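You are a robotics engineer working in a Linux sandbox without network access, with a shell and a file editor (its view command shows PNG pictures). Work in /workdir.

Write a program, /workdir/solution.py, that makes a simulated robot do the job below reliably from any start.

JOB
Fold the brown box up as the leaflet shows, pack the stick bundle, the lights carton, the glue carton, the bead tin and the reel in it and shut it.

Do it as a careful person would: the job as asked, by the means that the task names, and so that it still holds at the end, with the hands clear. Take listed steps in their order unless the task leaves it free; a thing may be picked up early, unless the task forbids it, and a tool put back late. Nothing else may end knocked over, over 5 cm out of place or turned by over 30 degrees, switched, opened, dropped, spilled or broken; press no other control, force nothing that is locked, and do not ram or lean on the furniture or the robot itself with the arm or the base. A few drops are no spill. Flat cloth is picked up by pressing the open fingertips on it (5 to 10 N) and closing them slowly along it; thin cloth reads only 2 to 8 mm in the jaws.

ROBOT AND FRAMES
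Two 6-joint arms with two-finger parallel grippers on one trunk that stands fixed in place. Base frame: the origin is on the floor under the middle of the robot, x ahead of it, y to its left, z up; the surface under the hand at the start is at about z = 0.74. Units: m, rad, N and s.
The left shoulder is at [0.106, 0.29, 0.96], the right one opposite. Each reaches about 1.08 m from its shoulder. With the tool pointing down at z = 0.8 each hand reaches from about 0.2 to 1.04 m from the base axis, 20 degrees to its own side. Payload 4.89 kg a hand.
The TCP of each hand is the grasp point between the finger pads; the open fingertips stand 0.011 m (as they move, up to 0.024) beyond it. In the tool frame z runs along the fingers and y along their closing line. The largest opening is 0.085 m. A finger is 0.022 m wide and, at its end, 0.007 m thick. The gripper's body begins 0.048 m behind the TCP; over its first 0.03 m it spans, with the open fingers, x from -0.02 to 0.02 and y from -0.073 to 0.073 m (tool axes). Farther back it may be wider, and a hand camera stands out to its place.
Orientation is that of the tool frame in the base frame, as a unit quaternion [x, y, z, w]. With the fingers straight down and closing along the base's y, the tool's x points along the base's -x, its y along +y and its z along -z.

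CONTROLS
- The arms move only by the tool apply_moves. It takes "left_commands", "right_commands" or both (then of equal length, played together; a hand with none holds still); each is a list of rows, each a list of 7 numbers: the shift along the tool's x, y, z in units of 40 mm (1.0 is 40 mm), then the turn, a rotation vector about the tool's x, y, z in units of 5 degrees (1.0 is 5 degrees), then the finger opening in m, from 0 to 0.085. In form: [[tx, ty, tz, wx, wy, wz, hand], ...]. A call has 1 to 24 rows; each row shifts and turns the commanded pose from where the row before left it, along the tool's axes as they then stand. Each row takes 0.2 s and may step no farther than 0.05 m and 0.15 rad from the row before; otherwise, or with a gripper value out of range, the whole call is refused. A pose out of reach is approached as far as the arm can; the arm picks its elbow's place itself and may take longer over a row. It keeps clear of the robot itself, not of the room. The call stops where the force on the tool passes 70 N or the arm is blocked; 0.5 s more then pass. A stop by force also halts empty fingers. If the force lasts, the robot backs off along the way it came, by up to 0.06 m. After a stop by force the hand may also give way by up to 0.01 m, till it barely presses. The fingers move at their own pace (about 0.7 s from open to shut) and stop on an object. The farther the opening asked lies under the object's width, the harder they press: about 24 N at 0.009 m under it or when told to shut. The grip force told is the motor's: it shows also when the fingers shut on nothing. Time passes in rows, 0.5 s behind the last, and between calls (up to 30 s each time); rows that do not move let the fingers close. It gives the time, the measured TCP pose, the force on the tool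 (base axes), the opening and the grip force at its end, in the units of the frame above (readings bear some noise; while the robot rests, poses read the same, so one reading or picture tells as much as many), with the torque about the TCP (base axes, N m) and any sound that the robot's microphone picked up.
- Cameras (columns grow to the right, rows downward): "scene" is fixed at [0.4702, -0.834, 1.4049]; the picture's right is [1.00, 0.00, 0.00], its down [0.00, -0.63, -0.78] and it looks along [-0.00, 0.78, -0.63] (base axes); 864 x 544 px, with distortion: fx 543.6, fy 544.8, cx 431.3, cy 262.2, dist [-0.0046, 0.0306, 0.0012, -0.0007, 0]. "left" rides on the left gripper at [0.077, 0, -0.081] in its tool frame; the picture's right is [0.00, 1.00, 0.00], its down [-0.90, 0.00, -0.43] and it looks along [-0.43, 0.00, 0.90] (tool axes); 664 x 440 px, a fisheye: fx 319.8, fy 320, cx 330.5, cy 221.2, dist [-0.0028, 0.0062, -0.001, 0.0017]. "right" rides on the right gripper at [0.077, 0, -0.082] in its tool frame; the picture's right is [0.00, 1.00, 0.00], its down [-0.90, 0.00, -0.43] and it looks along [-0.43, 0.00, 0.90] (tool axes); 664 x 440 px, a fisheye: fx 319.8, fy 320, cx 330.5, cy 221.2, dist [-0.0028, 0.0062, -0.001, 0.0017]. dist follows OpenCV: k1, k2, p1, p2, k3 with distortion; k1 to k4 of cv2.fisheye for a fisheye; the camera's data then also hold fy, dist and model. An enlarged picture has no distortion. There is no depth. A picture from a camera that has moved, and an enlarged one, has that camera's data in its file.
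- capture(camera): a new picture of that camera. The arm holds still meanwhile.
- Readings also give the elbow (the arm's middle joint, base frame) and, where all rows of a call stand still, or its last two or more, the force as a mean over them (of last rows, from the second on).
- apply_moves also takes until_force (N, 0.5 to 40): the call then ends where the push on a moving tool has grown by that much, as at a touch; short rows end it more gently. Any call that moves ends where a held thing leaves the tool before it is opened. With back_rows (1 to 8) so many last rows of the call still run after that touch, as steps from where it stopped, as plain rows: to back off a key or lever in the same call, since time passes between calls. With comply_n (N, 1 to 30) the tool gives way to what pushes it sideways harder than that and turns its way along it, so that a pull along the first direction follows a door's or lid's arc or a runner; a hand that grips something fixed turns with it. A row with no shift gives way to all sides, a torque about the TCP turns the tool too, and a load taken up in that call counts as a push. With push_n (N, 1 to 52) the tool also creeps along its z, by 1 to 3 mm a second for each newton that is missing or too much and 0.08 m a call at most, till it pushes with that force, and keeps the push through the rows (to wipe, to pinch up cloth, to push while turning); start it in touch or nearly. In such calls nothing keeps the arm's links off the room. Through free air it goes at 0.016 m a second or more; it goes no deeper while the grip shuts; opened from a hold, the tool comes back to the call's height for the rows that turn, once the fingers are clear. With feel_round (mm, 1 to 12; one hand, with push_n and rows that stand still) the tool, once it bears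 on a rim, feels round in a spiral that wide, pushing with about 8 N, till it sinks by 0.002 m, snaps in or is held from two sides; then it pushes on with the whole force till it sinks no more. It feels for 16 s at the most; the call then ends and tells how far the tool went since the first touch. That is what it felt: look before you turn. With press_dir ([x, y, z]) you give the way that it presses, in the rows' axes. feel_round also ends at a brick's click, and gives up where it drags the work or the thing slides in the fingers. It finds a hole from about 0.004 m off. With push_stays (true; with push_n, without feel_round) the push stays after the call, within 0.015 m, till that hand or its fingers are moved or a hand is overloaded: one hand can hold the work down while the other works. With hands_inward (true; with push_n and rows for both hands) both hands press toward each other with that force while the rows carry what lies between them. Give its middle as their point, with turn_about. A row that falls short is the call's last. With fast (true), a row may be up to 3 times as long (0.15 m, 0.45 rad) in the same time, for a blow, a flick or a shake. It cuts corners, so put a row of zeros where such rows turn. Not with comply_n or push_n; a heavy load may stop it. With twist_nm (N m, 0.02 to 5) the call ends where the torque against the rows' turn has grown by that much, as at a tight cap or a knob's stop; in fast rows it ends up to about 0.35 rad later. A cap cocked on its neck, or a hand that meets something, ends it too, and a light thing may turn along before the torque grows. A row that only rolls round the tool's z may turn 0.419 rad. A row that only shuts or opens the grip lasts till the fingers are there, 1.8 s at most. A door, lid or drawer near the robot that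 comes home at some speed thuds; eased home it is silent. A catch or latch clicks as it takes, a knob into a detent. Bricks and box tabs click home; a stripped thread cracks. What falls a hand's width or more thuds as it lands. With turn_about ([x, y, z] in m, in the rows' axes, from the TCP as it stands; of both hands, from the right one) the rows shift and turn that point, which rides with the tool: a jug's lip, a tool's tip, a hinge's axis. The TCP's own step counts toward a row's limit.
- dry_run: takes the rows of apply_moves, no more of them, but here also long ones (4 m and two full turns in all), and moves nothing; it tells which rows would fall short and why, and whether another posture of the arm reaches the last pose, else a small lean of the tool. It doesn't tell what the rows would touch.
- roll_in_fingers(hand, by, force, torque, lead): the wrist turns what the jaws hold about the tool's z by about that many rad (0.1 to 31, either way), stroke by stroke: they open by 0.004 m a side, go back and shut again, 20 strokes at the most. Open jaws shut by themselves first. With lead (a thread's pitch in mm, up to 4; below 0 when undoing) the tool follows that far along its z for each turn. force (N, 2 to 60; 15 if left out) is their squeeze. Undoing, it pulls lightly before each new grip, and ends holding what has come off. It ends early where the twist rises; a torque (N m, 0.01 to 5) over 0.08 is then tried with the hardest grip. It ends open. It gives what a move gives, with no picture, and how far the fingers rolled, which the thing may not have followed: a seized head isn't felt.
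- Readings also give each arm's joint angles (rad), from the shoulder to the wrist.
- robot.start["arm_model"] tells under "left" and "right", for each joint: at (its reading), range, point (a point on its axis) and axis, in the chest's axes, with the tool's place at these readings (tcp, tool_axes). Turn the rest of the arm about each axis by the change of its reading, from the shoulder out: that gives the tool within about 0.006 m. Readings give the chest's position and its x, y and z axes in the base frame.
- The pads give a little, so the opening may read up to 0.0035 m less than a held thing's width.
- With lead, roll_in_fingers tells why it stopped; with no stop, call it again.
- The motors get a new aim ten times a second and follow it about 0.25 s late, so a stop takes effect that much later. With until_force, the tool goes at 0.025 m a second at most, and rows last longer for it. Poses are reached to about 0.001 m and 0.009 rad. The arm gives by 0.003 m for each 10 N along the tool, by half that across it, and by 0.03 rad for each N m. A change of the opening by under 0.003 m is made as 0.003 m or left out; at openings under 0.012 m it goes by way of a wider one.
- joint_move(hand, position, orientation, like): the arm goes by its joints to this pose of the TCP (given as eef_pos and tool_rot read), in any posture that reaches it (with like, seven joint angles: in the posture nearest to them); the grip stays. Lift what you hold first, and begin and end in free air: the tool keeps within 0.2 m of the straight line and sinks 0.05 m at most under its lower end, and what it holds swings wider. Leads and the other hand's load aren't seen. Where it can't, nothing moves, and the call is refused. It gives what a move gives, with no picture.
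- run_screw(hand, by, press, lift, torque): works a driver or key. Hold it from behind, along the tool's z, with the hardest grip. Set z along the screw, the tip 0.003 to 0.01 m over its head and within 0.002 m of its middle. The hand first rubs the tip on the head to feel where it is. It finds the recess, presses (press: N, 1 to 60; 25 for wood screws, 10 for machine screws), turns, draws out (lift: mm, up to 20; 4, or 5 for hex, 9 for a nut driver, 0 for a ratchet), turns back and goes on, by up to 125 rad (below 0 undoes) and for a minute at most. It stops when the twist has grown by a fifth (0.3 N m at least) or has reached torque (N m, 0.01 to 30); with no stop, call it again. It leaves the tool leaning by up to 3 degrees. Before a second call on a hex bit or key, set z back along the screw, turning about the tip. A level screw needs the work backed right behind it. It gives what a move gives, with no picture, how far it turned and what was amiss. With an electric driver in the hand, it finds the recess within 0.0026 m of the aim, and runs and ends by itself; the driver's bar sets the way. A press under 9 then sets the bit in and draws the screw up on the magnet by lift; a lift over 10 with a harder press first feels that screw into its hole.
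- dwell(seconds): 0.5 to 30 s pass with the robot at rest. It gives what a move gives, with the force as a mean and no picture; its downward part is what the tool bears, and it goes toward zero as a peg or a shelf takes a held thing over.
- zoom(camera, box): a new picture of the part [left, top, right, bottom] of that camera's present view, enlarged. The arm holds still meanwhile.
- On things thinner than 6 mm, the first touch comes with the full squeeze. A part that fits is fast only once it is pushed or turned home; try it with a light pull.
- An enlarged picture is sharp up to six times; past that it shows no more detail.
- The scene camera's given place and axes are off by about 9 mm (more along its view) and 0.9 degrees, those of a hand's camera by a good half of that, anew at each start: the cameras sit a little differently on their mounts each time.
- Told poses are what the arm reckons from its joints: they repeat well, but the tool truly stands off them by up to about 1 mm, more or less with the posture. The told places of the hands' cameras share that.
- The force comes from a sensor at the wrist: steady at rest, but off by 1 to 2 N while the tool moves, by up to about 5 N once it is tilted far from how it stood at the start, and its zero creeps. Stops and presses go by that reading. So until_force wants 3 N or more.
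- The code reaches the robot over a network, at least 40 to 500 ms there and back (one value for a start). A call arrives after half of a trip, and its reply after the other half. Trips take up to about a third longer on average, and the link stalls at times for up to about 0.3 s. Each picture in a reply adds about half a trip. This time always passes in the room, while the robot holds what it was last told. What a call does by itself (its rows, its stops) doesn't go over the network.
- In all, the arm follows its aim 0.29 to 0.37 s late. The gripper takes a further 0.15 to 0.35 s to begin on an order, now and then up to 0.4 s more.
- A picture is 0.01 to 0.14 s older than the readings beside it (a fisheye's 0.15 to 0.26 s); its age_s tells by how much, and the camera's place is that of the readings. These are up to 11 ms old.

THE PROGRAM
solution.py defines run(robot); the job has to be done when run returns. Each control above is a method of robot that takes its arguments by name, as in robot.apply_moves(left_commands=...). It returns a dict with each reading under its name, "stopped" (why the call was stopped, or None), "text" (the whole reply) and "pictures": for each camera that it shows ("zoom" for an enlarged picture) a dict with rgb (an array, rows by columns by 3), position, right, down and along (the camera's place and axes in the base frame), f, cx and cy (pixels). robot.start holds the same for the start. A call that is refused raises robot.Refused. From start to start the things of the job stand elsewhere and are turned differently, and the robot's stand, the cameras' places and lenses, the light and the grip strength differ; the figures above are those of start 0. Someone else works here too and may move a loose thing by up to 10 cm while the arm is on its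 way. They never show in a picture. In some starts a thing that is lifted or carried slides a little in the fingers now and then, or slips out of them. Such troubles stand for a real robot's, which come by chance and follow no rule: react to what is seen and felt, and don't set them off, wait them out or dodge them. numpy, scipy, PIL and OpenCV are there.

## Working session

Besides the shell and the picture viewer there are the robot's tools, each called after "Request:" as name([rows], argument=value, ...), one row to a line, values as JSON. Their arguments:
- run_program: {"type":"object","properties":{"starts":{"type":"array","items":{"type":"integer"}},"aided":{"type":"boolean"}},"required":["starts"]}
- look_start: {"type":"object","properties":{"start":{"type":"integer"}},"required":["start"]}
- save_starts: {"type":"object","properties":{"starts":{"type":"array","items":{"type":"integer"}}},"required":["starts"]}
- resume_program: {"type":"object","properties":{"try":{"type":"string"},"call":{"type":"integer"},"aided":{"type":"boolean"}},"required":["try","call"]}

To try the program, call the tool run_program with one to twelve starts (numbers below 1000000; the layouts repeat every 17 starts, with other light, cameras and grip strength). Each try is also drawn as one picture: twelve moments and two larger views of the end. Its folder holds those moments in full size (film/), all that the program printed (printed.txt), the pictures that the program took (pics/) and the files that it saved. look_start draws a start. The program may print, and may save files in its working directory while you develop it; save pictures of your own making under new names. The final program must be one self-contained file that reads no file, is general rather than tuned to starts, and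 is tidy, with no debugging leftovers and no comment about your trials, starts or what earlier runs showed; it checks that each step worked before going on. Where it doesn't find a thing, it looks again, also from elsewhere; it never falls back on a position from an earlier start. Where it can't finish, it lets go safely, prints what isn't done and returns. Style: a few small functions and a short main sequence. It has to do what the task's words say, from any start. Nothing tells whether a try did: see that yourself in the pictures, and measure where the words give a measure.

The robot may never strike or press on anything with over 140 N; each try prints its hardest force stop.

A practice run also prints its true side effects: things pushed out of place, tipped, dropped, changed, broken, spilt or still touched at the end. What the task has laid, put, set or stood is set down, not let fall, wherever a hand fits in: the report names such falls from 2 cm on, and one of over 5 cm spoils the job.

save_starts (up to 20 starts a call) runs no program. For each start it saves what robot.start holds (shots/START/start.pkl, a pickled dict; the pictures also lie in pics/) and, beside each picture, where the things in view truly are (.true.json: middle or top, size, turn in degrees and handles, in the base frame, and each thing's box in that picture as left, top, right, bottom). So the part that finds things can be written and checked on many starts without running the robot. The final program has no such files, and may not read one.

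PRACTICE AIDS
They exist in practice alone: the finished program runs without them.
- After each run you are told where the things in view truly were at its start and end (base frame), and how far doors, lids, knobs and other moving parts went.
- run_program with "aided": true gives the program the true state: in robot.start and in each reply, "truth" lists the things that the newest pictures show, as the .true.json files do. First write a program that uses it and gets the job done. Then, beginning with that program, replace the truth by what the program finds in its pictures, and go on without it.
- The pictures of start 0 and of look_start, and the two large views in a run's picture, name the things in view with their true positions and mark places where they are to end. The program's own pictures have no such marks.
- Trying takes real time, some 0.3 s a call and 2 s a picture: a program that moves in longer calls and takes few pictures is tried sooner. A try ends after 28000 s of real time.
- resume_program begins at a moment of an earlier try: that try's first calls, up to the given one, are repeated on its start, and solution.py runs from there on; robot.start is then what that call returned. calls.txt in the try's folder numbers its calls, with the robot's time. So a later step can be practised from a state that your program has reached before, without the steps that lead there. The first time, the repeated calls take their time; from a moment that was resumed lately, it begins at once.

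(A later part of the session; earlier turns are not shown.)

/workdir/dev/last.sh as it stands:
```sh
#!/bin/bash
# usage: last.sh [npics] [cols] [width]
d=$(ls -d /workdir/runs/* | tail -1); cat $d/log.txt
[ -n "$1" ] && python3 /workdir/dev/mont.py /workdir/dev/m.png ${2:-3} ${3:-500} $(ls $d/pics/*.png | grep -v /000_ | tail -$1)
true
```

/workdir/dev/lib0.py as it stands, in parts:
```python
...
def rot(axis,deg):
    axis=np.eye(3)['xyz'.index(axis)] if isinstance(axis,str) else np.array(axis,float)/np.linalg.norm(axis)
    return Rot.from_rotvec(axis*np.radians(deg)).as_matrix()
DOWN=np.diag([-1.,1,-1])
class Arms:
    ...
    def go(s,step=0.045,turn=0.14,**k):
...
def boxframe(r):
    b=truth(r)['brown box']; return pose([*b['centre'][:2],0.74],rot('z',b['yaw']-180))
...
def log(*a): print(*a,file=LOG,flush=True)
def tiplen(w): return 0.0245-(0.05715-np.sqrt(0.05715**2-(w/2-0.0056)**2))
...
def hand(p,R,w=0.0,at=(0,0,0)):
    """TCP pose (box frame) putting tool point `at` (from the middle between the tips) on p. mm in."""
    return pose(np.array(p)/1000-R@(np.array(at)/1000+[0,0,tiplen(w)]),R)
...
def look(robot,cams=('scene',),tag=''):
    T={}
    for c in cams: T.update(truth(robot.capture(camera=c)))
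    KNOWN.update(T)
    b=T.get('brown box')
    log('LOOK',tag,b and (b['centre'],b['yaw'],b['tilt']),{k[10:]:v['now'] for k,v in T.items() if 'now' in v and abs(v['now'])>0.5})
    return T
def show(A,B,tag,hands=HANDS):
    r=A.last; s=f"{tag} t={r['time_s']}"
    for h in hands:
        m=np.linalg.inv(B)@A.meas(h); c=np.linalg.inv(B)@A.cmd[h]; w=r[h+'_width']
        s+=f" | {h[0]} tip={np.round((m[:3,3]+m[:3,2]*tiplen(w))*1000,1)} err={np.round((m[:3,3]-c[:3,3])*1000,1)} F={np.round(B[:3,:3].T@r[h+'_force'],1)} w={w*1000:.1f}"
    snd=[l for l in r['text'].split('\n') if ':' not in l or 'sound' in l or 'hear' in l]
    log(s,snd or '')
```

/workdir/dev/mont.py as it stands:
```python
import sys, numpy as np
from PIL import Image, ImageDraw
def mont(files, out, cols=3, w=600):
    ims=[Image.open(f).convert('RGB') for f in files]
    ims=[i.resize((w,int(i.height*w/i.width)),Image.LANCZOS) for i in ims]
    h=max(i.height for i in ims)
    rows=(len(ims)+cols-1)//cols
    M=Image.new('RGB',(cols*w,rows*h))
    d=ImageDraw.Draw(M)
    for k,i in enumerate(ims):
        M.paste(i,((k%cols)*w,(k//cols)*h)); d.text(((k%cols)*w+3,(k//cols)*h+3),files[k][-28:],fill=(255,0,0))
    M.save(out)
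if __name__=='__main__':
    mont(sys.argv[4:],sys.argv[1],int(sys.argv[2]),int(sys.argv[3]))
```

```bash
cd /workdir; dev/last.sh 6
```

```text
above t=4.1 | l tip=[ 9.9 30.4 15.2] err=[-0.   0.3  0.2] F=[-0.2  0.5 -0.2] w=0.0 | r tip=[-155.   -30.1   10.1] err=[ 0.  -0.1  0.1] F=[0.2 0.1 0.2] w=0.0 
press t=5.8 | l tip=[ 9.9 30.3  7.1] err=[-0.1  0.3  8.1] F=[-3.8  1.9 18.8] w=0.0 | r tip=[-155.3  -30.    10.2] err=[-0.3 -0.   0.2] F=[ 0.2 -0.3  0. ] w=0.0 
low t=6.8 | l tip=[ 9.9 30.3  7.2] err=[-0.1  0.3  8.1] F=[-3.5  1.6 19.1] w=0.0 | r tip=[-150.3  -30.1   -0. ] err=[-0.3 -0.1 -0. ] F=[-0.1  0.6  0.2] w=0.0 
edge t=7.7 | l tip=[ 9.9 30.3  7.2] err=[-0.1  0.3  8.1] F=[-3.7  1.8 19.1] w=0.0 | r tip=[-145.   -29.8    0.3] err=[-0.   0.2  0.3] F=[-0.3 -0.  -0.2] w=0.0 
edge t=8.6 | l tip=[ 9.9 30.3  7.2] err=[-0.1  0.3  8.1] F=[-4.   1.6 18.9] w=0.0 | r tip=[-144.9  -29.8    0.4] err=[-0.4  0.2  0.4] F=[-0.2  0.2 -0.3] w=0.0 
edge t=9.5 | l tip=[ 9.9 30.2  7.2] err=[-0.1  0.2  8.1] F=[-3.9  1.9 19.4] w=0.0 | r tip=[-143.8  -29.8    0.4] err=[0.2 0.2 0.4] F=[-0.1  0.1 -0.3] w=0.0 
edge t=10.4 | l tip=[ 9.9 30.2  7.2] err=[-0.1  0.2  8.1] F=[-3.8  1.8 18.8] w=0.0 | r tip=[-143.8  -29.9    0.4] err=[-0.3  0.1  0.4] F=[-0.2 -0.  -0.2] w=0.0 
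edge t=11.4 | l tip=[ 9.9 30.2  7.2] err=[-0.1  0.2  8.1] F=[-3.6  1.9 18.8] w=0.0 | r tip=[-143.8  -29.9    0.4] err=[-0.8  0.1  0.4] F=[ 0.   0.  -0.2] w=0.0 
edge t=12.3 | l tip=[10.  30.2  7.2] err=[-0.   0.2  8.1] F=[-3.3  1.5 18.8] w=0.0 | r tip=[-143.4  -29.8   -0.2] err=[-0.8  0.2 -0.2] F=[-2.3  1.1 -0.3] w=0.0 
edge t=13.2 | l tip=[10.  30.2  7.2] err=[-0.   0.2  8.1] F=[-3.2  1.6 18.8] w=0.0 | r tip=[-143.2  -29.9   -0.2] err=[-1.1  0.1 -0.2] F=[-4.2 -0.1  0. ] w=0.0 
edge t=14.1 | l tip=[10.  30.2  7.2] err=[-0.   0.2  8.1] F=[-3.3  1.5 18.6] w=0.0 | r tip=[-143.2  -29.9   -0.2] err=[-1.6  0.1 -0.2] F=[-4.  -0.3  0.2] w=0.0 
edge t=15.0 | l tip=[10.5 30.1  7.2] err=[0.4 0.1 8.1] F=[-2.5  1.1 18.7] w=0.0 | r tip=[-142.2  -30.4   -0.1] err=[-1.1 -0.4 -0.1] F=[-5.1  0.7  0.1] w=0.0 
arc2 t=16.0 | l tip=[10.5 30.1  7.2] err=[0.4 0.1 8.1] F=[-2.2  1.4 18.5] w=0.0 | r tip=[-142.4  -30.6    1.6] err=[-1.3 -0.6 -0.2] F=[-3.6  0.1 -1.1] w=0.0 
arc4 t=16.9 | l tip=[10.5 30.   6.9] err=[0.4 0.  7.8] F=[-1.8  1.  18.3] w=0.0 | r tip=[-142.2  -30.5    3.3] err=[-1.1 -0.5 -0.3] F=[-3.9 -0.1 -1.9] w=0.0 
arc6 t=17.8 | l tip=[10.5 30.   6.9] err=[0.4 0.  7.8] F=[-1.8  1.1 17.9] w=0.0 | r tip=[-142.2  -30.4    4.8] err=[-1.2 -0.4 -0.6] F=[-4.1 -0.1 -1.8] w=0.0 
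arc10 t=18.9 | l tip=[10.6 30.   6.9] err=[0.5 0.1 7.8] F=[-1.6  1.2 18.1] w=0.0 | r tip=[-140.3  -30.     9.1] err=[0.2 0.  0.1] F=[ 0.2  0.3 -0.7] w=0.0 
LOOK  ([0.465, -0.13, 0.741], 180.0, 0) {}
arc20 t=20.7 | l tip=[10.6 29.9  6.9] err=[ 0.5 -0.   7.8] F=[-1.5  1.  18.6] w=0.0 | r tip=[-138.8  -29.6   17.2] err=[-0.4  0.4 -0.4] F=[ 0.2  0.2 -0.4] w=0.0 
arc30 t=22.6 | l tip=[10.6 29.9  6.9] err=[ 0.5 -0.   7.8] F=[-1.5  0.8 18.4] w=0.0 | r tip=[-135.4  -30.2   25.7] err=[-0.5 -0.2 -0.1] F=[-0.2  0.4 -0.3] w=0.0 
LOOK  ([0.465, -0.13, 0.741], 180.0, 0) {}
arc45 t=24.8 | l tip=[10.6 29.9  6.9] err=[ 0.5 -0.   7.8] F=[-1.5  1.2 18.1] w=0.0 | r tip=[-127.6  -30.2   36.3] err=[-0.6 -0.2 -0.1] F=[ 0.2  0.2 -0.6] w=0.0 
arc60 t=26.9 | l tip=[10.6 29.9  6.9] err=[ 0.5 -0.   7.8] F=[-2.1  0.5 18.6] w=0.0 | r tip=[-117.1  -29.9   44.4] err=[-0.5  0.1 -0.2] F=[-0.5  0.3 -0.3] w=0.0 
LOOK  ([0.465, -0.13, 0.741], 180.0, 0) {}
LOOK  ([0.465, -0.13, 0.741], 180.0, 0) {}
LOOK released ([0.465, -0.13, 0.741], 180.0, 0) {}
```

```bash
cd /workdir; cat > dev/e1.py <<'E'
def run(robot):
    A=Arms(robot); B=boxframe(robot.start)
    RL=rot('x',-30)@rot('z',-90)@DOWN; R0=rot('z',90)@DOWN
    w=0.05; at=(0,w*500,0)
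    RR=rot('y',-5)@R0
    A.go(left=[(B@hand([40,0,200],RL),0.0),B@hand([40,0,15],RL)],right=[(B@hand([-140,0,200],RR,w,at),w),B@hand([-140,0,10],RR,w,at)]); show(A,B,'above')
    A.go(left=B@hand([40,0,-4],RL),step=0.004); show(A,B,'press')
    A.go(right=B@hand([-138,0,0.6],RR,w,at)); show(A,B,'low')
    for x in np.arange(-133,-120,0.7):
        A.go(right=B@hand([x,0,0.6],RR,w,at)); show(A,B,'edge%.1f'%x)
        if (B[:3,:3].T@A.last['right_force'])[0]<-8: break
    r=51.5; hx=x+51.5
    def arc(d,r=r):
        a=np.radians(d); return B@hand([hx-r*np.cos(a),0,0.6+r*np.sin(a)],rot('y',-5-min(d,20)*0.5)@R0,w,at)
    A.go(right=[arc(a) for a in (3,6,10,15)]); show(A,B,'arc15'); look(robot,('right',))
    for a in (20,30,45,60):
        A.go(right=arc(a),step=0.004); show(A,B,f'arc{a}')
        if a in(30,60): look(robot,('right',))
    look(robot)
    A.go(right=B@hand([-140,0,45],RR,w,at),step=0.005); look(robot,('right',),'released')
    robot.dwell(seconds=20);look(robot,('right',),'later')
E
cat dev/lib0.py dev/e1.py > solution.py
```

```text
(no output)
```

Request:
run_program(starts=[10], aided=true)

```text
start 10: the program ran to its end; ended at 48 s after 27 calls; force stops 0; side effects: kit box is still touched; picture: runs/008_start10/film.png
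truly, at the start (base frame, m): brown box middle [0.464, -0.13, 0.741], turned 179.0 degrees; stick bundle middle [0.568, 0.344, 0.754], turned -45.0 degrees; brown box inside top [0.464, -0.132, 0.743], turned 179.0 degrees; lights carton middle [0.517, 0.293, 0.754], turned -45.0 degrees; glue carton middle [0.471, 0.246, 0.753], turned -45.0 degrees; bead tin middle [0.394, 0.228, 0.753], turned -45.0 degrees; reel middle [0.454, 0.169, 0.754], turned -45.0 degrees; brown box left side middle [0.571, -0.131, 0.741], turned to -0.0 degrees (shut 90.0, open 0.0); brown box left back ear middle [0.57, -0.243, 0.741], turned to 0.0 degrees (shut 90.0, open 0.0); brown box left front ear middle [0.572, -0.019, 0.741], turned to -0.0 degrees (shut 90.0, open 0.0); brown box back wall middle [0.463, -0.242, 0.741], turned to -0.0 degrees (shut 90.0, open 0.0); brown box leaflet middle [0.779, -0.181, 0.873], turned -104.0 degrees; brown box front wall middle [0.465, -0.018, 0.741], turned to -0.0 degrees (shut 90.0, open 0.0); brown box wall top middle [0.465, 0.011, 0.741], turned to -0.0 degrees (shut 90.0, open 0.0); brown box right side middle [0.356, -0.129, 0.741], turned to -0.0 degrees (shut 90.0, open 0.0); brown box inner wall middle [0.465, 0.04, 0.741], turned to -0.0 degrees (shut 90.0, open 0.0)
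truly, at the end (base frame, m): brown box middle [0.466, -0.131, 0.741], turned 180.0 degrees; stick bundle middle [0.568, 0.344, 0.754], turned -45.0 degrees; brown box inside top [0.466, -0.132, 0.743], turned 180.0 degrees; lights carton middle [0.517, 0.293, 0.754], turned -45.0 degrees; glue carton middle [0.471, 0.246, 0.753], turned -45.0 degrees; bead tin middle [0.394, 0.228, 0.753], turned -45.0 degrees; reel middle [0.454, 0.169, 0.754], turned -45.0 degrees; brown box right side middle [0.359, -0.13, 0.741], turned to 0.0 degrees (shut 90.0, open 0.0); brown box left side middle [0.573, -0.132, 0.742], turned to 0.1 degrees (shut 90.0, open 0.0); brown box front wall middle [0.467, -0.018, 0.742], turned to 0.0 degrees (shut 90.0, open 0.0); brown box left front ear middle [0.574, -0.019, 0.742], turned to 0.0 degrees (shut 90.0, open 0.0); brown box right front ear middle [0.36, -0.017, 0.742], turned to -0.0 degrees (shut 90.0, open 0.0); brown box right back ear middle [0.358, -0.242, 0.742], turned to 0.0 degrees (shut 90.0, open 0.0); brown box back wall middle [0.465, -0.243, 0.741], turned to 0.1 degrees (shut 90.0, open 0.0); brown box wall top middle [0.467, 0.01, 0.742], turned to -0.0 degrees (shut 90.0, open 0.0); brown box left back ear middle [0.572, -0.243, 0.742], turned to 0.1 degrees (shut 90.0, open 0.0)
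truly, parts that move: brown box left side turns from 90 (shut) to 0 (open) degrees: -0 at the start, -0 to 0.1 on the way, 0.1 at the end; brown box left back ear turns from 90 (shut) to 0 (open) degrees: 0 at the start, 0 to 0.1 on the way, 0.1 at the end; brown box left front ear turns from 90 (shut) to 0 (open) degrees: -0 at the start, -0 to -0 on the way, 0 at the end; brown box back wall turns from 90 (shut) to 0 (open) degrees: -0 at the start, -0 to 0.1 on the way, 0.1 at the end; brown box front wall turns from 90 (shut) to 0 (open) degrees: -0 at the start, -0 to -0 on the way, 0 at the end; brown box wall top turns from 90 (shut) to 0 (open) degrees: -0 at the start, -0 to -0 on the way, -0 at the end; brown box right side turns from 90 (shut) to 0 (open) degrees: -0 at the start, -0 to 13.1 on the way, 0 at the end; brown box inner wall turns from 90 (shut) to 0 (open) degrees: -0 at the start, -0 to -0 on the way, -0 at the end
```

```bash
cd /workdir; dev/last.sh 6
```

```text
above t=4.3 | l tip=[40.5 -0.2 15.4] err=[ 0.5 -0.2  0.4] F=[-0.1  0.5  0. ] w=0.0 | r tip=[-114.1    0.7   11.8] err=[ 1.   0.7 -0.4] F=[0.2 0.3 0.4] w=50.4 
press t=6.1 | l tip=[40.3 -0.4  8.1] err=[ 0.3 -0.1 11.9] F=[-6.8  2.6 26. ] w=0.0 | r tip=[-115.1    0.9   11.9] err=[ 0.   0.9 -0.3] F=[0.2 0.2 0.1] w=50.4 
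low t=7.0 | l tip=[40.4 -0.3  7.9] err=[ 0.3 -0.1 11.8] F=[-7.1  2.7 26.8] w=0.0 | r tip=[-113.2    0.6    3. ] err=[-0.1  0.6  0.2] F=[-0.1  0.1  0.3] w=50.4 
edge-133.0 t=7.9 | l tip=[40.4 -0.3  7.9] err=[ 0.3 -0.1 11.8] F=[-6.6  2.6 26.8] w=0.0 | r tip=[-108.4    0.9    2.9] err=[-0.3  0.9  0.1] F=[-0.2  0.1  0. ] w=50.4 
edge-132.3 t=8.8 | l tip=[40.5 -0.3  8. ] err=[ 0.4 -0.1 11.9] F=[-6.6  2.4 26.2] w=0.0 | r tip=[-108.3    0.8    2.8] err=[-0.9  0.8 -0. ] F=[-0.2 -0.  -0.2] w=50.4 
edge-131.6 t=9.7 | l tip=[40.5 -0.3  8. ] err=[ 0.4 -0.1 11.9] F=[-6.6  2.5 26.3] w=0.0 | r tip=[-107.3    1.     3.1] err=[-0.6  1.   0.3] F=[-0.5 -0.  -0.4] w=50.4 
edge-130.9 t=10.7 | l tip=[40.5 -0.3  8. ] err=[ 0.4 -0.1 11.9] F=[-6.4  2.8 26.2] w=0.0 | r tip=[-106.8    1.     3.2] err=[-0.8  1.   0.3] F=[-2.4 -0.6 -0.7] w=50.8 
edge-130.2 t=11.6 | l tip=[40.6 -0.3  8. ] err=[ 0.5 -0.1 11.9] F=[-6.3  2.3 26.1] w=0.0 | r tip=[-106.2    1.2    2.8] err=[-0.9  1.1 -0.2] F=[-4.7  0.9  1.5] w=51.1 
edge-129.5 t=12.5 | l tip=[40.6 -0.3  8. ] err=[ 0.5 -0.1 11.9] F=[-6.   2.3 25.9] w=0.0 | r tip=[-106.2    1.1    2.8] err=[-1.5  1.  -0.2] F=[-4.8  0.6  1.4] w=51.1 
edge-128.8 t=13.4 | l tip=[40.9 -0.4  8. ] err=[ 0.7 -0.2 11.9] F=[-5.2  2.  25.9] w=0.0 | r tip=[-106.     1.     2.8] err=[-2.   0.9 -0.2] F=[-5.5  0.7 -0.4] w=51.1 
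edge-128.1 t=14.3 | l tip=[40.8 -0.2  7.7] err=[ 0.7 -0.  11.6] F=[-4.8  2.  25.4] w=0.0 | r tip=[-105.5    0.7    2.9] err=[-2.2  0.7 -0.1] F=[-6.6 -0.9  0.2] w=51.5 
edge-127.4 t=15.2 | l tip=[41.3 -0.3  7.7] err=[ 1.2 -0.1 11.6] F=[-3.3  1.5 25.2] w=0.0 | r tip=[-105.1    0.8    2.8] err=[-2.4  0.7 -0.3] F=[-7.7  0.7  0.5] w=51.8 
edge-126.7 t=16.1 | l tip=[41.7 -0.3  7.8] err=[ 1.5 -0.1 11.7] F=[-3.1  1.3 25.2] w=0.0 | r tip=[-105.     0.8    2.8] err=[-3.   0.7 -0.3] F=[-7.4  0.6  0.1] w=51.8 
edge-126.0 t=17.1 | l tip=[41.9 -0.4  7.9] err=[ 1.7 -0.2 11.7] F=[-2.1  1.5 24.9] w=0.0 | r tip=[-104.6    0.6    2.7] err=[-3.3  0.5 -0.4] F=[-8.4  0.9  0.4] w=51.8 
arc15 t=18.6 | l tip=[42.3 -0.6  7.9] err=[ 2.1 -0.4 11.7] F=[-1.6  1.3 25. ] w=0.0 | r tip=[-102.8    0.4   18.1] err=[-2.7  0.4 -1.4] F=[-6.8 -0.6 -2.5] w=51.5 
LOOK  ([0.466, -0.131, 0.741], 180.0, 0) {'right side': 13.1}
arc20 t=19.8 | l tip=[42.4 -0.6  7.9] err=[ 2.2 -0.4 11.7] F=[-1.6  0.9 24.9] w=0.0 | r tip=[-98.8   0.3  24.9] err=[-0.   0.2  0.1] F=[ 0.8  0.4 -0.8] w=50.4 
arc30 t=21.1 | l tip=[42.4 -0.6  7.9] err=[ 2.2 -0.4 11.7] F=[-1.3  1.2 24.9] w=0.0 | r tip=[-95.4   0.5  32.7] err=[-0.4  0.3 -0.2] F=[ 0.4  0.  -0.6] w=50.4 
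LOOK  ([0.466, -0.131, 0.741], 180.0, 0) {}
arc45 t=22.9 | l tip=[42.4 -0.6  7.9] err=[ 2.2 -0.4 11.7] F=[-1.4  1.  25.2] w=0.0 | r tip=[-86.4   0.9  43.1] err=[ 0.4  0.8 -0.5] F=[0.2 0.  0.3] w=50.4 
arc60 t=24.4 | l tip=[42.4 -0.6  7.9] err=[ 2.2 -0.4 11.7] F=[-1.7  1.  24.8] w=0.0 | r tip=[-75.9   0.7  51.8] err=[0.2 0.6 0. ] F=[ 0.7  0.5 -0.2] w=50.4 
LOOK  ([0.466, -0.131, 0.741], 180.0, 0) {}
LOOK  ([0.466, -0.131, 0.741], 180.0, 0) {}
LOOK released ([0.466, -0.131, 0.741], 180.0, 0) {}
LOOK later ([0.466, -0.131, 0.741], 180.0, 0) {}
```

```bash
cd /workdir; cat > dev/e1.py <<'E'
def run(robot):
    A=Arms(robot); B=boxframe(robot.start)
    RL=rot('x',-30)@rot('z',-90)@DOWN; R0=rot('z',90)@DOWN   # tool x=-Y, tool y=-X
    w=0.05; cA=(-11,w*500,0); cB=(11,w*500,0)
    def R(psi,phi,tau): return rot('z',-psi)@rot('x',phi)@rot('y',-tau)@R0
    R1=R(10,0,3)
    A.go(left=[(B@hand([40,0,200],RL),0.0),B@hand([40,0,15],RL)],right=[(B@hand([-140,0,200],R1,w,cA),w),B@hand([-140,0,10],R1,w,cA)])
    A.go(left=B@hand([40,0,-4],RL),right=B@hand([-138,0,0.4],R1,w,cA),step=0.004); show(A,B,'press')
    A.go(right=B@hand([-128.5,0,0.4],R1,w,cA),step=0.003); show(A,B,'edge')
    A.go(right=[B@hand([-128.5,0,0.4+22*np.sin(np.radians(p))],R(10,p,3),w,cA) for p in (5,10,15)]); show(A,B,'roll'); look(robot,('right',))
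    pB=(np.linalg.inv(B)@A.cmd['right']@np.r_[np.array(cB)/1000+[0,0,tiplen(w)],1])[:3]*1000; log(pB)
    A.go(right=[B@hand([-128.5,0,6.1+2],R(p,15,t),w,cA) for p,t in ((0,8),(-10,15))]); show(A,B,'yaw'); look(robot,('right',))
    hx=-80
    def arc(d,r=42):
        a=np.radians(d); return B@hand([hx-r*np.cos(a)-1.5*np.sin(a),-20,1.5+r*np.sin(a)-1.5*np.cos(a)],R(-10,15,20),w,cB)
    for a in (10,20,30,40,50,60):
        A.go(right=arc(a),step=0.004); show(A,B,f'arc{a}',['right'])
        if a in(20,40,60): look(robot,('right',))
    A.go(right=[arc(40),arc(20),arc(5)],step=0.005); look(robot,('right',),'released')
    A.go(right=[arc(40),arc(60),arc(75)],step=0.005); show(A,B,f'arc75',['right'])
    A.go(right=[arc(90)],step=0.005); show(A,B,f'arc90',['right']); look(robot,('right','scene'))
    A.go(right=[arc(60),arc(40),arc(20),arc(5)],step=0.005); look(robot,('right',),'released')
    robot.dwell(seconds=20);look(robot,('right',),'later')
E
cat dev/lib0.py dev/e1.py > solution.py
```

```text
(no output)
```

Request:
run_program(starts=[10], aided=true)

```text
start 10: the program ran to its end; ended at 49 s after 26 calls; force stops 0; side effects: kit box is still touched; kit box right side is still touched; picture: runs/009_start10/film.png
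truly, at the start (base frame, m): brown box middle [0.464, -0.13, 0.741], turned 179.0 degrees; stick bundle middle [0.568, 0.344, 0.754], turned -45.0 degrees; brown box inside top [0.464, -0.132, 0.743], turned 179.0 degrees; lights carton middle [0.517, 0.293, 0.754], turned -45.0 degrees; glue carton middle [0.471, 0.246, 0.753], turned -45.0 degrees; bead tin middle [0.394, 0.228, 0.753], turned -45.0 degrees; reel middle [0.454, 0.169, 0.754], turned -45.0 degrees; brown box left side middle [0.571, -0.131, 0.741], turned to -0.0 degrees (shut 90.0, open 0.0); brown box left back ear middle [0.57, -0.243, 0.741], turned to 0.0 degrees (shut 90.0, open 0.0); brown box left front ear middle [0.572, -0.019, 0.741], turned to -0.0 degrees (shut 90.0, open 0.0); brown box back wall middle [0.463, -0.242, 0.741], turned to -0.0 degrees (shut 90.0, open 0.0); brown box leaflet middle [0.779, -0.181, 0.873], turned -104.0 degrees; brown box front wall middle [0.465, -0.018, 0.741], turned to -0.0 degrees (shut 90.0, open 0.0); brown box wall top middle [0.465, 0.011, 0.741], turned to -0.0 degrees (shut 90.0, open 0.0); brown box right side middle [0.356, -0.129, 0.741], turned to -0.0 degrees (shut 90.0, open 0.0); brown box inner wall middle [0.465, 0.04, 0.741], turned to -0.0 degrees (shut 90.0, open 0.0)
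truly, at the end (base frame, m): brown box middle [0.465, -0.13, 0.741], turned 179.0 degrees; stick bundle middle [0.568, 0.344, 0.754], turned -45.0 degrees; brown box inside top [0.464, -0.132, 0.743], turned 179.0 degrees; lights carton middle [0.517, 0.293, 0.754], turned -45.0 degrees; glue carton middle [0.471, 0.246, 0.753], turned -45.0 degrees; bead tin middle [0.394, 0.228, 0.753], turned -45.0 degrees; reel middle [0.454, 0.169, 0.754], turned -45.0 degrees; brown box right side middle [0.357, -0.129, 0.741], turned to 0.0 degrees (shut 90.0, open 0.0); brown box left side middle [0.572, -0.132, 0.741], turned to 0.1 degrees (shut 90.0, open 0.0); brown box right back ear middle [0.356, -0.241, 0.742], turned to 0.1 degrees (shut 90.0, open 0.0); brown box front wall middle [0.466, -0.018, 0.742], turned to 0.0 degrees (shut 90.0, open 0.0); brown box left front ear middle [0.573, -0.019, 0.742], turned to 0.0 degrees (shut 90.0, open 0.0); brown box right front ear middle [0.359, -0.017, 0.742], turned to 0.0 degrees (shut 90.0, open 0.0); brown box back wall middle [0.463, -0.243, 0.741], turned to 0.1 degrees (shut 90.0, open 0.0); brown box wall top middle [0.466, 0.011, 0.742], turned to -0.0 degrees (shut 90.0, open 0.0); brown box left back ear middle [0.57, -0.243, 0.742], turned to 0.1 degrees (shut 90.0, open 0.0)
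truly, parts that move: brown box left side turns from 90 (shut) to 0 (open) degrees: -0 at the start, -0 to 0.1 on the way, 0.1 at the end; brown box left back ear turns from 90 (shut) to 0 (open) degrees: 0 at the start, 0 to 0.1 on the way, 0.1 at the end; brown box left front ear turns from 90 (shut) to 0 (open) degrees: -0 at the start, -0 to -0 on the way, 0 at the end; brown box back wall turns from 90 (shut) to 0 (open) degrees: -0 at the start, -0 to 0.1 on the way, 0.1 at the end; brown box front wall turns from 90 (shut) to 0 (open) degrees: -0 at the start, -0 to -0 on the way, 0 at the end; brown box wall top turns from 90 (shut) to 0 (open) degrees: -0 at the start, -0 to -0 on the way, -0 at the end; brown box right side turns from 90 (shut) to 0 (open) degrees: -0 at the start, -0 to -0 on the way, 0 at the end; brown box inner wall turns from 90 (shut) to 0 (open) degrees: -0 at the start, -0 to -0 on the way, -0 at the end
```

```bash
cd /workdir; dev/last.sh 6
```

```text
press t=6.0 | l tip=[40.3 -0.1  8. ] err=[ 0.3  0.1 11.9] F=[-6.9  2.3 26.6] w=0.0 | r tip=[-115.8  -14.9    2.7] err=[-0.4  0.2  0.9] F=[0.3 0.2 0.5] w=50.4 
edge t=7.6 | l tip=[40.4 -0.1  8. ] err=[ 0.3  0.1 11.9] F=[-6.5  2.7 26.7] w=0.0 | r tip=[-106.8  -14.1    3.8] err=[-0.9  1.   1.9] F=[-2.5 -0.   3.8] w=50.8 
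roll t=9.0 | l tip=[40.4 -0.2  8. ] err=[ 0.4 -0.  11.9] F=[-6.7  2.5 26.7] w=0.0 | r tip=[-106.6  -14.6    5.8] err=[-0.7  0.5  1.2] F=[0.4 0.9 0. ] w=50.4 
LOOK  ([0.464, -0.13, 0.741], 179.0, 0) {}
[-132.1901  -20.9275    0.4   ]
yaw t=10.7 | l tip=[40.8 -0.2  8. ] err=[ 0.7 -0.  11.9] F=[-5.8  2.  25.9] w=0.0 | r tip=[-103.7   -7.4   13.1] err=[-1.   0.4  1.5] F=[-0.2  0.8  1.4] w=50.4 
LOOK  ([0.464, -0.13, 0.741], 179.0, 0) {}
arc10 t=11.9 | r tip=[-100.7   -7.1   19.2] err=[-0.7  0.5  0.7] F=[-0.   1.  -0.7] w=50.4 
arc20 t=13.0 | r tip=[-99.   -7.6  26.7] err=[-0.6  0.   1.1] F=[ 0.7  1.2 -0.6] w=50.4 
LOOK  ([0.464, -0.13, 0.741], 179.0, 0) {}
arc30 t=14.2 | r tip=[-95.5  -7.   33.2] err=[-0.   0.6  0.8] F=[ 0.3  0.9 -0.5] w=50.4 
arc40 t=15.4 | r tip=[-91.5  -6.8  39.2] err=[-0.   0.8  0.7] F=[ 0.3  0.8 -0.6] w=50.4 
LOOK  ([0.464, -0.13, 0.741], 179.0, 0) {}
arc50 t=16.6 | r tip=[-87.3  -6.8  44.6] err=[-0.8  0.8  0.7] F=[ 0.4  0.8 -0.9] w=50.4 
arc60 t=17.7 | r tip=[-80.9  -6.6  48.8] err=[-0.1  0.9  0.5] F=[ 0.3  0.7 -0.2] w=50.4 
LOOK  ([0.464, -0.13, 0.741], 179.0, 0) {}
LOOK released ([0.464, -0.13, 0.741], 179.0, 0) {}
arc75 t=23.6 | r tip=[-71.1  -7.1  53.4] err=[-0.4  0.5  0.6] F=[-0.   1.  -0.4] w=50.4 
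arc90 t=24.9 | r tip=[-60.5  -6.3  55.1] err=[-0.6  1.3  0.4] F=[0.4 0.9 0.1] w=50.4 
LOOK  ([0.464, -0.13, 0.741], 179.0, 0) {}
LOOK released ([0.464, -0.13, 0.741], 179.0, 0) {}
LOOK later ([0.465, -0.13, 0.741], 179.0, 0) {}
```

```bash
cd /workdir; cat > dev/e1.py <<'E'
def run(robot):
    A=Arms(robot); B=boxframe(robot.start)
    RL=rot('x',-30)@rot('z',-90)@DOWN; R0=rot('z',90)@DOWN   # tool x=-Y, tool y=-X
    w=0.05; cA=(-11,w*500,0); cB=(11,w*500,0)
    def R(psi,phi,tau): return rot('z',-psi)@rot('x',phi)@rot('y',-tau)@R0
    A.go(left=[(B@hand([40,0,200],RL),0.0),B@hand([40,0,15],RL)],right=[(B@hand([-140,0,200],R(0,0,4),w,cA),w),B@hand([-140,0,10],R(0,0,4),w,cA)])
    A.go(left=B@hand([40,0,-4],RL),step=0.004)
    for psi,phi0 in ((4,0),(4,-5),(10,-5),(0,0)):
        log('variant',psi,phi0)
        R1=R(psi,phi0,4)
        A.go(right=[B@hand([-145,0,25],R1,w,cA),B@hand([-140,0,4],R1,w,cA)],step=0.01)
        A.go(right=B@hand([-138,0,-0.7],R1,w,cA),step=0.004); show(A,B,'press',['right'])
        for x in (-132,-130.5,-129,-127.5):
            A.go(right=B@hand([x,0,-0.7],R1,w,cA),step=0.003); show(A,B,'edge',['right'])
            if (B[:3,:3].T@A.last['right_force'])[0]<-6: break
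        A.go(right=[B@hand([x,0,-0.7+22*np.sin(np.radians(p))],R(psi,p,4),w,cA) for p in (5,10,15)]); show(A,B,'roll',['right']); look(robot,('right',))
        A.go(right=[B@hand([x,0,5+1],R(p,15,t),w,cA) for p,t in ((0,8),(-10,15))]); show(A,B,'yaw',['right']); T=look(robot,('right',))
        if T['brown box right side']['now']>2: break
    else: return
    hx=-80
    def arc(d,r=42):
        a=np.radians(d); return B@hand([hx-r*np.cos(a)-1.5*np.sin(a),-20,1.5+r*np.sin(a)-1.5*np.cos(a)],R(-10,15,20),w,cB)
    for a in (10,20,30,40,50,60):
        A.go(right=arc(a),step=0.004); show(A,B,f'arc{a}',['right'])
        if a in(20,40,60): look(robot,('right',))
    A.go(right=[arc(40),arc(20),arc(5)],step=0.005); look(robot,('right',),'released')
    A.go(right=[arc(40),arc(60),arc(75)],step=0.005); show(A,B,f'arc75',['right'])
    A.go(right=[arc(90)],step=0.005); show(A,B,f'arc90',['right']); look(robot,('right','scene'))
    A.go(right=[arc(60),arc(40),arc(20),arc(5)],step=0.005); look(robot,('right',),'released')
    robot.dwell(seconds=20);look(robot,('right',),'later')
E
cat dev/lib0.py dev/e1.py > solution.py
```

```text
(no output)
```

Request:
run_program(starts=[10], aided=true)

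```text
start 10: the program ran to its end; ended at 55 s after 31 calls; force stops 0; side effects: kit box is still touched; picture: runs/010_start10/film.png
truly, at the start (base frame, m): brown box middle [0.464, -0.13, 0.741], turned 179.0 degrees; stick bundle middle [0.568, 0.344, 0.754], turned -45.0 degrees; brown box inside top [0.464, -0.132, 0.743], turned 179.0 degrees; lights carton middle [0.517, 0.293, 0.754], turned -45.0 degrees; glue carton middle [0.471, 0.246, 0.753], turned -45.0 degrees; bead tin middle [0.394, 0.228, 0.753], turned -45.0 degrees; reel middle [0.454, 0.169, 0.754], turned -45.0 degrees; brown box left side middle [0.571, -0.131, 0.741], turned to -0.0 degrees (shut 90.0, open 0.0); brown box left back ear middle [0.57, -0.243, 0.741], turned to 0.0 degrees (shut 90.0, open 0.0); brown box left front ear middle [0.572, -0.019, 0.741], turned to -0.0 degrees (shut 90.0, open 0.0); brown box back wall middle [0.463, -0.242, 0.741], turned to -0.0 degrees (shut 90.0, open 0.0); brown box leaflet middle [0.779, -0.181, 0.873], turned -104.0 degrees; brown box front wall middle [0.465, -0.018, 0.741], turned to -0.0 degrees (shut 90.0, open 0.0); brown box wall top middle [0.465, 0.011, 0.741], turned to -0.0 degrees (shut 90.0, open 0.0); brown box right side middle [0.356, -0.129, 0.741], turned to -0.0 degrees (shut 90.0, open 0.0); brown box inner wall middle [0.465, 0.04, 0.741], turned to -0.0 degrees (shut 90.0, open 0.0)
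truly, at the end (base frame, m): brown box middle [0.467, -0.13, 0.741], turned 179.0 degrees; stick bundle middle [0.568, 0.344, 0.754], turned -45.0 degrees; brown box inside top [0.467, -0.132, 0.743], turned 179.0 degrees; lights carton middle [0.517, 0.293, 0.754], turned -45.0 degrees; glue carton middle [0.471, 0.246, 0.753], turned -45.0 degrees; bead tin middle [0.394, 0.228, 0.753], turned -45.0 degrees; reel middle [0.454, 0.169, 0.754], turned -45.0 degrees; brown box right side middle [0.366, -0.129, 0.758], turned to 41.5 degrees (shut 90.0, open 0.0); brown box left side middle [0.574, -0.132, 0.741], turned to 0.1 degrees (shut 90.0, open 0.0); brown box right back ear middle [0.365, -0.241, 0.758], turned to 0.0 degrees (shut 90.0, open 0.0); brown box front wall middle [0.468, -0.018, 0.742], turned to 0.0 degrees (shut 90.0, open 0.0); brown box left front ear middle [0.575, -0.019, 0.742], turned to 0.0 degrees (shut 90.0, open 0.0); brown box right front ear middle [0.367, -0.017, 0.758], turned to -0.0 degrees (shut 90.0, open 0.0); brown box back wall middle [0.465, -0.243, 0.741], turned to 0.1 degrees (shut 90.0, open 0.0); brown box wall top middle [0.468, 0.011, 0.742], turned to -0.0 degrees (shut 90.0, open 0.0); brown box left back ear middle [0.572, -0.243, 0.742], turned to 0.1 degrees (shut 90.0, open 0.0)
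truly, parts that move: brown box left side turns from 90 (shut) to 0 (open) degrees: -0 at the start, -0 to 0.1 on the way, 0.1 at the end; brown box left back ear turns from 90 (shut) to 0 (open) degrees: 0 at the start, 0 to 0.1 on the way, 0.1 at the end; brown box left front ear turns from 90 (shut) to 0 (open) degrees: -0 at the start, -0 to -0 on the way, 0 at the end; brown box back wall turns from 90 (shut) to 0 (open) degrees: -0 at the start, -0 to 0.1 on the way, 0.1 at the end; brown box front wall turns from 90 (shut) to 0 (open) degrees: -0 at the start, -0 to -0 on the way, 0 at the end; brown box wall top turns from 90 (shut) to 0 (open) degrees: -0 at the start, -0 to -0 on the way, -0 at the end; brown box right side turns from 90 (shut) to 0 (open) degrees: -0 at the start, -0 to 84.9 on the way, 41.5 at the end; brown box inner wall turns from 90 (shut) to 0 (open) degrees: -0 at the start, -0 to -0 on the way, -0 at the end
```

```bash
cd /workdir; dev/last.sh 6
```

```text
variant 4 0
press t=8.9 | r tip=[-114.5  -12.1    1.8] err=[-0.7  0.6  0.7] F=[ 0.2 -0.2  1.7] w=50.4 
edge t=10.0 | r tip=[-109.1  -12.2    2. ] err=[-1.1  0.5  0.8] F=[-1.5  0.8  2.6] w=50.8 
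edge t=10.9 | r tip=[-107.7  -12.5    2. ] err=[-1.3  0.2  0.8] F=[-1.7  0.3  3. ] w=50.8 
edge t=11.8 | r tip=[-107.1  -12.3    1.7] err=[-2.1  0.4  0.5] F=[-3.9  1.   3.1] w=51.1 
edge t=12.8 | r tip=[-106.6  -12.2    2.1] err=[-3.   0.4  0.7] F=[-7.3  0.8  4. ] w=51.8 
roll t=14.1 | r tip=[-105.8  -12.6    4.3] err=[-2.2  0.2  0.3] F=[-4.4  1.1  1.3] w=51.1 
LOOK  ([0.465, -0.131, 0.741], 180.0, 0) {'right side': 5.5}
yaw t=15.6 | r tip=[-105.5   -8.2   10.3] err=[-3.6 -0.2  0.5] F=[-8.4 -2.1  1.3] w=52.6 
LOOK  ([0.465, -0.131, 0.741], 180.0, 0) {'right side': 6.2}
arc10 t=17.1 | r tip=[-103.9   -8.    18. ] err=[-3.7 -0.3 -0.7] F=[-7.8 -2.6 -2.1] w=51.8 
arc20 t=18.2 | r tip=[-102.    -7.8   25. ] err=[-3.4 -0.  -0.8] F=[-7.1 -0.7 -2.1] w=51.8 
LOOK  ([0.466, -0.13, 0.741], 179.0, 0) {'right side': 20.8}
arc30 t=19.4 | r tip=[-99.2  -7.9  31.4] err=[-3.4 -0.2 -1.2] F=[-7.2 -0.9 -1.9] w=51.8 
arc40 t=20.5 | r tip=[-94.9  -7.8  38.1] err=[-3.2 -0.  -0.6] F=[-8.1 -1.1  0.6] w=51.8 
LOOK  ([0.467, -0.13, 0.741], 179.0, 0) {'right side': 37.8}
arc50 t=21.7 | r tip=[-89.4  -7.9  43.8] err=[-2.7 -0.1 -0.3] F=[-6.7 -0.6  0.8] w=51.8 
arc60 t=22.9 | r tip=[-82.9  -7.5  48.4] err=[-2.   0.3  0. ] F=[-5.2 -0.3  0.8] w=51.5 
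LOOK  ([0.467, -0.13, 0.741], 179.0, 0) {'right side': 56.8}
LOOK released ([0.467, -0.13, 0.741], 179.0, 0) {'right side': 26.1}
arc75 t=28.7 | r tip=[-72.1  -6.9  52.2] err=[-1.3  0.8 -0.7] F=[-3.2  2.3 -2.9] w=50.8 
arc90 t=30.0 | r tip=[-60.8  -7.   55.2] err=[-0.8  0.7  0.4] F=[-3.7  0.7 -1.3] w=51.1 
LOOK  ([0.467, -0.13, 0.741], 179.0, 0) {'right side': 84.9}
LOOK released ([0.467, -0.13, 0.741], 179.0, 0) {'right side': 41.5}
LOOK later ([0.467, -0.13, 0.741], 179.0, 0) {'right side': 41.5}
```

```bash
cd /workdir
cat > dev/e1.py <<'E'
def run(robot):
    A=Arms(robot); B=boxframe(robot.start)
    RL=rot('x',-35)@rot('z',-90)@DOWN; R0=DOWN
    w=0.03; cA=(-11,21.5,0); cB=(-11,-21.5,0)
    def R(psi,phi,tau): return rot('z',-psi)@rot('x',phi)@rot('y',-tau)@R0
    R1=R(3,0,0)
    A.go(left=[(B@hand([60,10,200],RL),0.0),B@hand([60,10,15],RL)],right=[(B@hand([-140,10,200],R1,w,cA),w),B@hand([-140,10,10],R1,w,cA)])
    A.go(left=B@hand([60,10,-4],RL),right=B@hand([-138,10,-0.7],R1,w,cA),step=0.004); show(A,B,'press')
    x=-129
    A.go(right=B@hand([x,10,-0.7],R1,w,cA),step=0.003); show(A,B,'edge',['right'])
    A.go(right=[B@hand([x,10,-0.7+43*np.sin(np.radians(p))],R(3,p,0),w,cA) for p in (3,6,9)]); show(A,B,'roll',['right']); look(robot,('right',))
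    A.go(right=[B@hand([x-1,10,7],R(-4,9,5),w,cA)]); show(A,B,'yaw',['right']); T=look(robot,('right',))
    if T['brown box right side']['now']<2: return
    hx=-80.5
    def arc(d,r=42,tau=15):
        a=np.radians(d); return B@hand([hx-r*np.cos(a)-1.5*np.sin(a),-10,1.5+r*np.sin(a)-1.5*np.cos(a)],R(0,0,tau),w,(-11,0,0))
    A.go(right=[B@hand([x+0.5,-33,10],R(-4,9,10),w,cB),arc(20,47),arc(30,45),arc(45),arc(60),arc(75),arc(90)],step=0.006); show(A,B,'90',['right'])
    for top,tau in ((90,15),(115,15),(135,15),(150,15),(165,10),(175,5),(175,5)):
        A.go(right=[arc(a,42,tau) for a in np.linspace(75,top,6)],step=0.01); show(A,B,f'arc{top}',['right']); look(robot,('right',),'held')
        if top==135: robot.dwell(seconds=1)
        A.go(right=[arc(a,42,15) for a in np.linspace(top,35,6)],step=0.01); look(robot,('right',),'released')
    look(robot)
E
cat dev/lib0.py dev/e1.py > solution.py
```

```text
(no output)
```

Request:
run_program(starts=[10], aided=true)

```text
start 10: the program ran to its end; ended at 58 s after 38 calls; force stops 0; side effects: kit box is still touched; picture: runs/011_start10/film.png
truly, at the start (base frame, m): brown box middle [0.464, -0.13, 0.741], turned 179.0 degrees; stick bundle middle [0.568, 0.344, 0.754], turned -45.0 degrees; brown box inside top [0.464, -0.132, 0.743], turned 179.0 degrees; lights carton middle [0.517, 0.293, 0.754], turned -45.0 degrees; glue carton middle [0.471, 0.246, 0.753], turned -45.0 degrees; bead tin middle [0.394, 0.228, 0.753], turned -45.0 degrees; reel middle [0.454, 0.169, 0.754], turned -45.0 degrees; brown box left side middle [0.571, -0.131, 0.741], turned to -0.0 degrees (shut 90.0, open 0.0); brown box left back ear middle [0.57, -0.243, 0.741], turned to 0.0 degrees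 (shut 90.0, open 0.0); brown box left front ear middle [0.572, -0.019, 0.741], turned to -0.0 degrees (shut 90.0, open 0.0); brown box back wall middle [0.463, -0.242, 0.741], turned to -0.0 degrees (shut 90.0, open 0.0); brown box leaflet middle [0.779, -0.181, 0.873], turned -104.0 degrees; brown box front wall middle [0.465, -0.018, 0.741], turned to -0.0 degrees (shut 90.0, open 0.0); brown box wall top middle [0.465, 0.011, 0.741], turned to -0.0 degrees (shut 90.0, open 0.0); brown box right side middle [0.356, -0.129, 0.741], turned to -0.0 degrees (shut 90.0, open 0.0); brown box inner wall middle [0.465, 0.04, 0.741], turned to -0.0 degrees (shut 90.0, open 0.0)
truly, at the end (base frame, m): brown box middle [0.512, -0.135, 0.741], turned 178.0 degrees; stick bundle middle [0.568, 0.344, 0.754], turned -45.0 degrees; brown box inside top [0.512, -0.137, 0.743], turned 178.0 degrees; lights carton middle [0.517, 0.293, 0.754], turned -45.0 degrees; glue carton middle [0.471, 0.246, 0.753], turned -45.0 degrees; bead tin middle [0.394, 0.228, 0.753], turned -45.0 degrees; reel middle [0.454, 0.169, 0.754], turned -45.0 degrees; brown box front wall middle [0.517, -0.023, 0.742], turned to 0.0 degrees (shut 90.0, open 0.0); brown box right side middle [0.423, -0.131, 0.766], turned to 72.3 degrees (shut 90.0, open 0.0); brown box left side middle [0.619, -0.139, 0.742], turned to 0.4 degrees (shut 90.0, open 0.0); brown box wall top middle [0.518, 0.006, 0.742], turned to -0.0 degrees (shut 90.0, open 0.0); brown box left front ear middle [0.623, -0.027, 0.742], turned to 0.0 degrees (shut 90.0, open 0.0); brown box right back ear middle [0.414, -0.242, 0.764], turned to -9.2 degrees (shut 90.0, open 0.0); brown box right front ear middle [0.423, -0.019, 0.764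], turned to -9.2 degrees (shut 90.0, open 0.0); brown box inner wall middle [0.519, 0.035, 0.742], turned to -0.0 degrees (shut 90.0, open 0.0); brown box back wall middle [0.507, -0.247, 0.742], turned to 0.1 degrees (shut 90.0, open 0.0)
truly, parts that move: brown box left side turns from 90 (shut) to 0 (open) degrees: -0 at the start, -0 to 0.4 on the way, 0.4 at the end; brown box left back ear turns from 90 (shut) to 0 (open) degrees: 0 at the start, 0 to 0.1 on the way, 0.1 at the end; brown box left front ear turns from 90 (shut) to 0 (open) degrees: -0 at the start, -0 to -0 on the way, 0 at the end; brown box back wall turns from 90 (shut) to 0 (open) degrees: -0 at the start, -0 to 0.1 on the way, 0.1 at the end; brown box front wall turns from 90 (shut) to 0 (open) degrees: -0 at the start, -0 to 0.1 on the way, 0 at the end; brown box wall top turns from 90 (shut) to 0 (open) degrees: -0 at the start, -0 to -0 on the way, -0 at the end; brown box right side turns from 90 (shut) to 0 (open) degrees: -0 at the start, -0 to 144.6 on the way, 72.3 at the end; brown box inner wall turns from 90 (shut) to 0 (open) degrees: -0 at the start, -0 to -0 on the way, -0 at the end
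```

```bash
cd /workdir; dev/last.sh 6
```

```text
press t=5.8 | l tip=[60.5  9.9  8.8] err=[ 0.5  0.2 12.7] F=[-6.7  1.2 30.5] w=0.0 | r tip=[-149.7  -10.4   -0.1] err=[0.4 0.6 0.6] F=[-0.   0.1  0.1] w=29.9 
edge t=7.2 | r tip=[-143.8  -10.3    0.4] err=[-2.5  0.6  1.1] F=[-9.8 -1.1  4.1] w=29.9 
roll t=8.5 | r tip=[-142.8  -10.7    2.9] err=[-1.6 -0.1  0.2] F=[-3.7  0.9 -1.5] w=29.9 
LOOK  ([0.465, -0.13, 0.741], 180.0, 0) {'right side': 5.4}
yaw t=9.5 | r tip=[-142.5  -11.7    3.8] err=[-2.9  0.1  1.1] F=[-8.7  0.2  1.6] w=30.2 
LOOK  ([0.465, -0.13, 0.741], 179.0, 0) {'right side': 6.6}
90 t=13.2 | r tip=[-92.4 -10.   48.8] err=[-0.1 -0.   7.9] F=[-5.4 -1.4 18.5] w=31.3 
arc90 t=15.3 | r tip=[-92.6  -9.8  48.7] err=[-0.3  0.3  7.8] F=[-5.9 -1.9 19.5] w=31.7 
LOOK held ([0.468, -0.131, 0.741], 180.0, 0) {'right side': 83.4}
LOOK released ([0.468, -0.131, 0.741], 180.0, 0) {'right side': 31.7}
arc115 t=19.7 | r tip=[-71.3  -9.4  47.3] err=[2.9 0.6 9.6] F=[ 3.3 -1.4 20.7] w=31.7 
LOOK held ([0.468, -0.131, 0.741], 180.0, 0) {'right side': 107.7}
LOOK released ([0.468, -0.131, 0.741], 180.0, 0) {'right side': 32.0}
STOP stopped in row 8 (right hand): the held thing left the tool; the commanded pose is now the
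arc135 t=25.7 | r tip=[-62.3  -9.7  31.6] err=[0. 0. 0.] F=[-1.7  0.3  1.9] w=29.9 
LOOK held ([0.469, -0.131, 0.741], 180.0, 0) {'right side': 127.9}
LOOK released ([0.475, -0.131, 0.741], 179.0, 0) {'right side': 69.9}
arc150 t=33.7 | r tip=[-55.3 -10.   23.9] err=[0.1 0.  2.9] F=[-2.7 -0.   8.8] w=30.2 
LOOK held ([0.475, -0.131, 0.741], 179.0, 0) {'right side': 137.3, 'right back ear': -4.8, 'right front ear': -4.8}
LOOK released ([0.478, -0.132, 0.741], 179.0, 0) {'right side': 74.5, 'right back ear': -0.8, 'right front ear': -0.8}
arc165 t=40.6 | r tip=[-51.2 -10.1  19.9] err=[-0.3 -0.1  7.8] F=[-7.8 -0.6 21.4] w=31.7 
LOOK held ([0.478, -0.132, 0.741], 179.0, 0) {'right side': 144.6, 'right back ear': -19.7, 'right front ear': -19.8}
STOP stopped in row 8 (right hand): the held thing left the tool; the commanded pose is now the
LOOK released ([0.48, -0.132, 0.741], 179.0, 0) {'right side': 79.4, 'right back ear': -9.2, 'right front ear': -9.2}
arc175 t=46.0 | r tip=[-51.  -10.1  12.1] err=[-1.3  0.1  6.4] F=[-7.2 -1.1 17.7] w=30.2 
LOOK held ([0.508, -0.135, 0.741], 178.0, 0) {'right side': 85.2, 'right back ear': -9.2, 'right front ear': -9.2}
LOOK released ([0.511, -0.135, 0.741], 178.0, 0) {'right side': 73.7, 'right back ear': -9.2, 'right front ear': -9.2}
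arc175 t=53.9 | r tip=[-49.4  -9.9  11.9] err=[0.1 0.2 6.2] F=[-3.1 -1.4 16.8] w=30.2 
LOOK held ([0.512, -0.135, 0.741], 178.0, 0) {'right side': 82.5, 'right back ear': -9.2, 'right front ear': -9.2}
LOOK released ([0.512, -0.135, 0.741], 178.0, 0) {'right side': 72.3, 'right back ear': -9.2, 'right front ear': -9.2}
LOOK  ([0.512, -0.135, 0.741], 178.0, 0) {'right side': 72.3, 'right back ear': -9.2, 'right front ear': -9.2}
```

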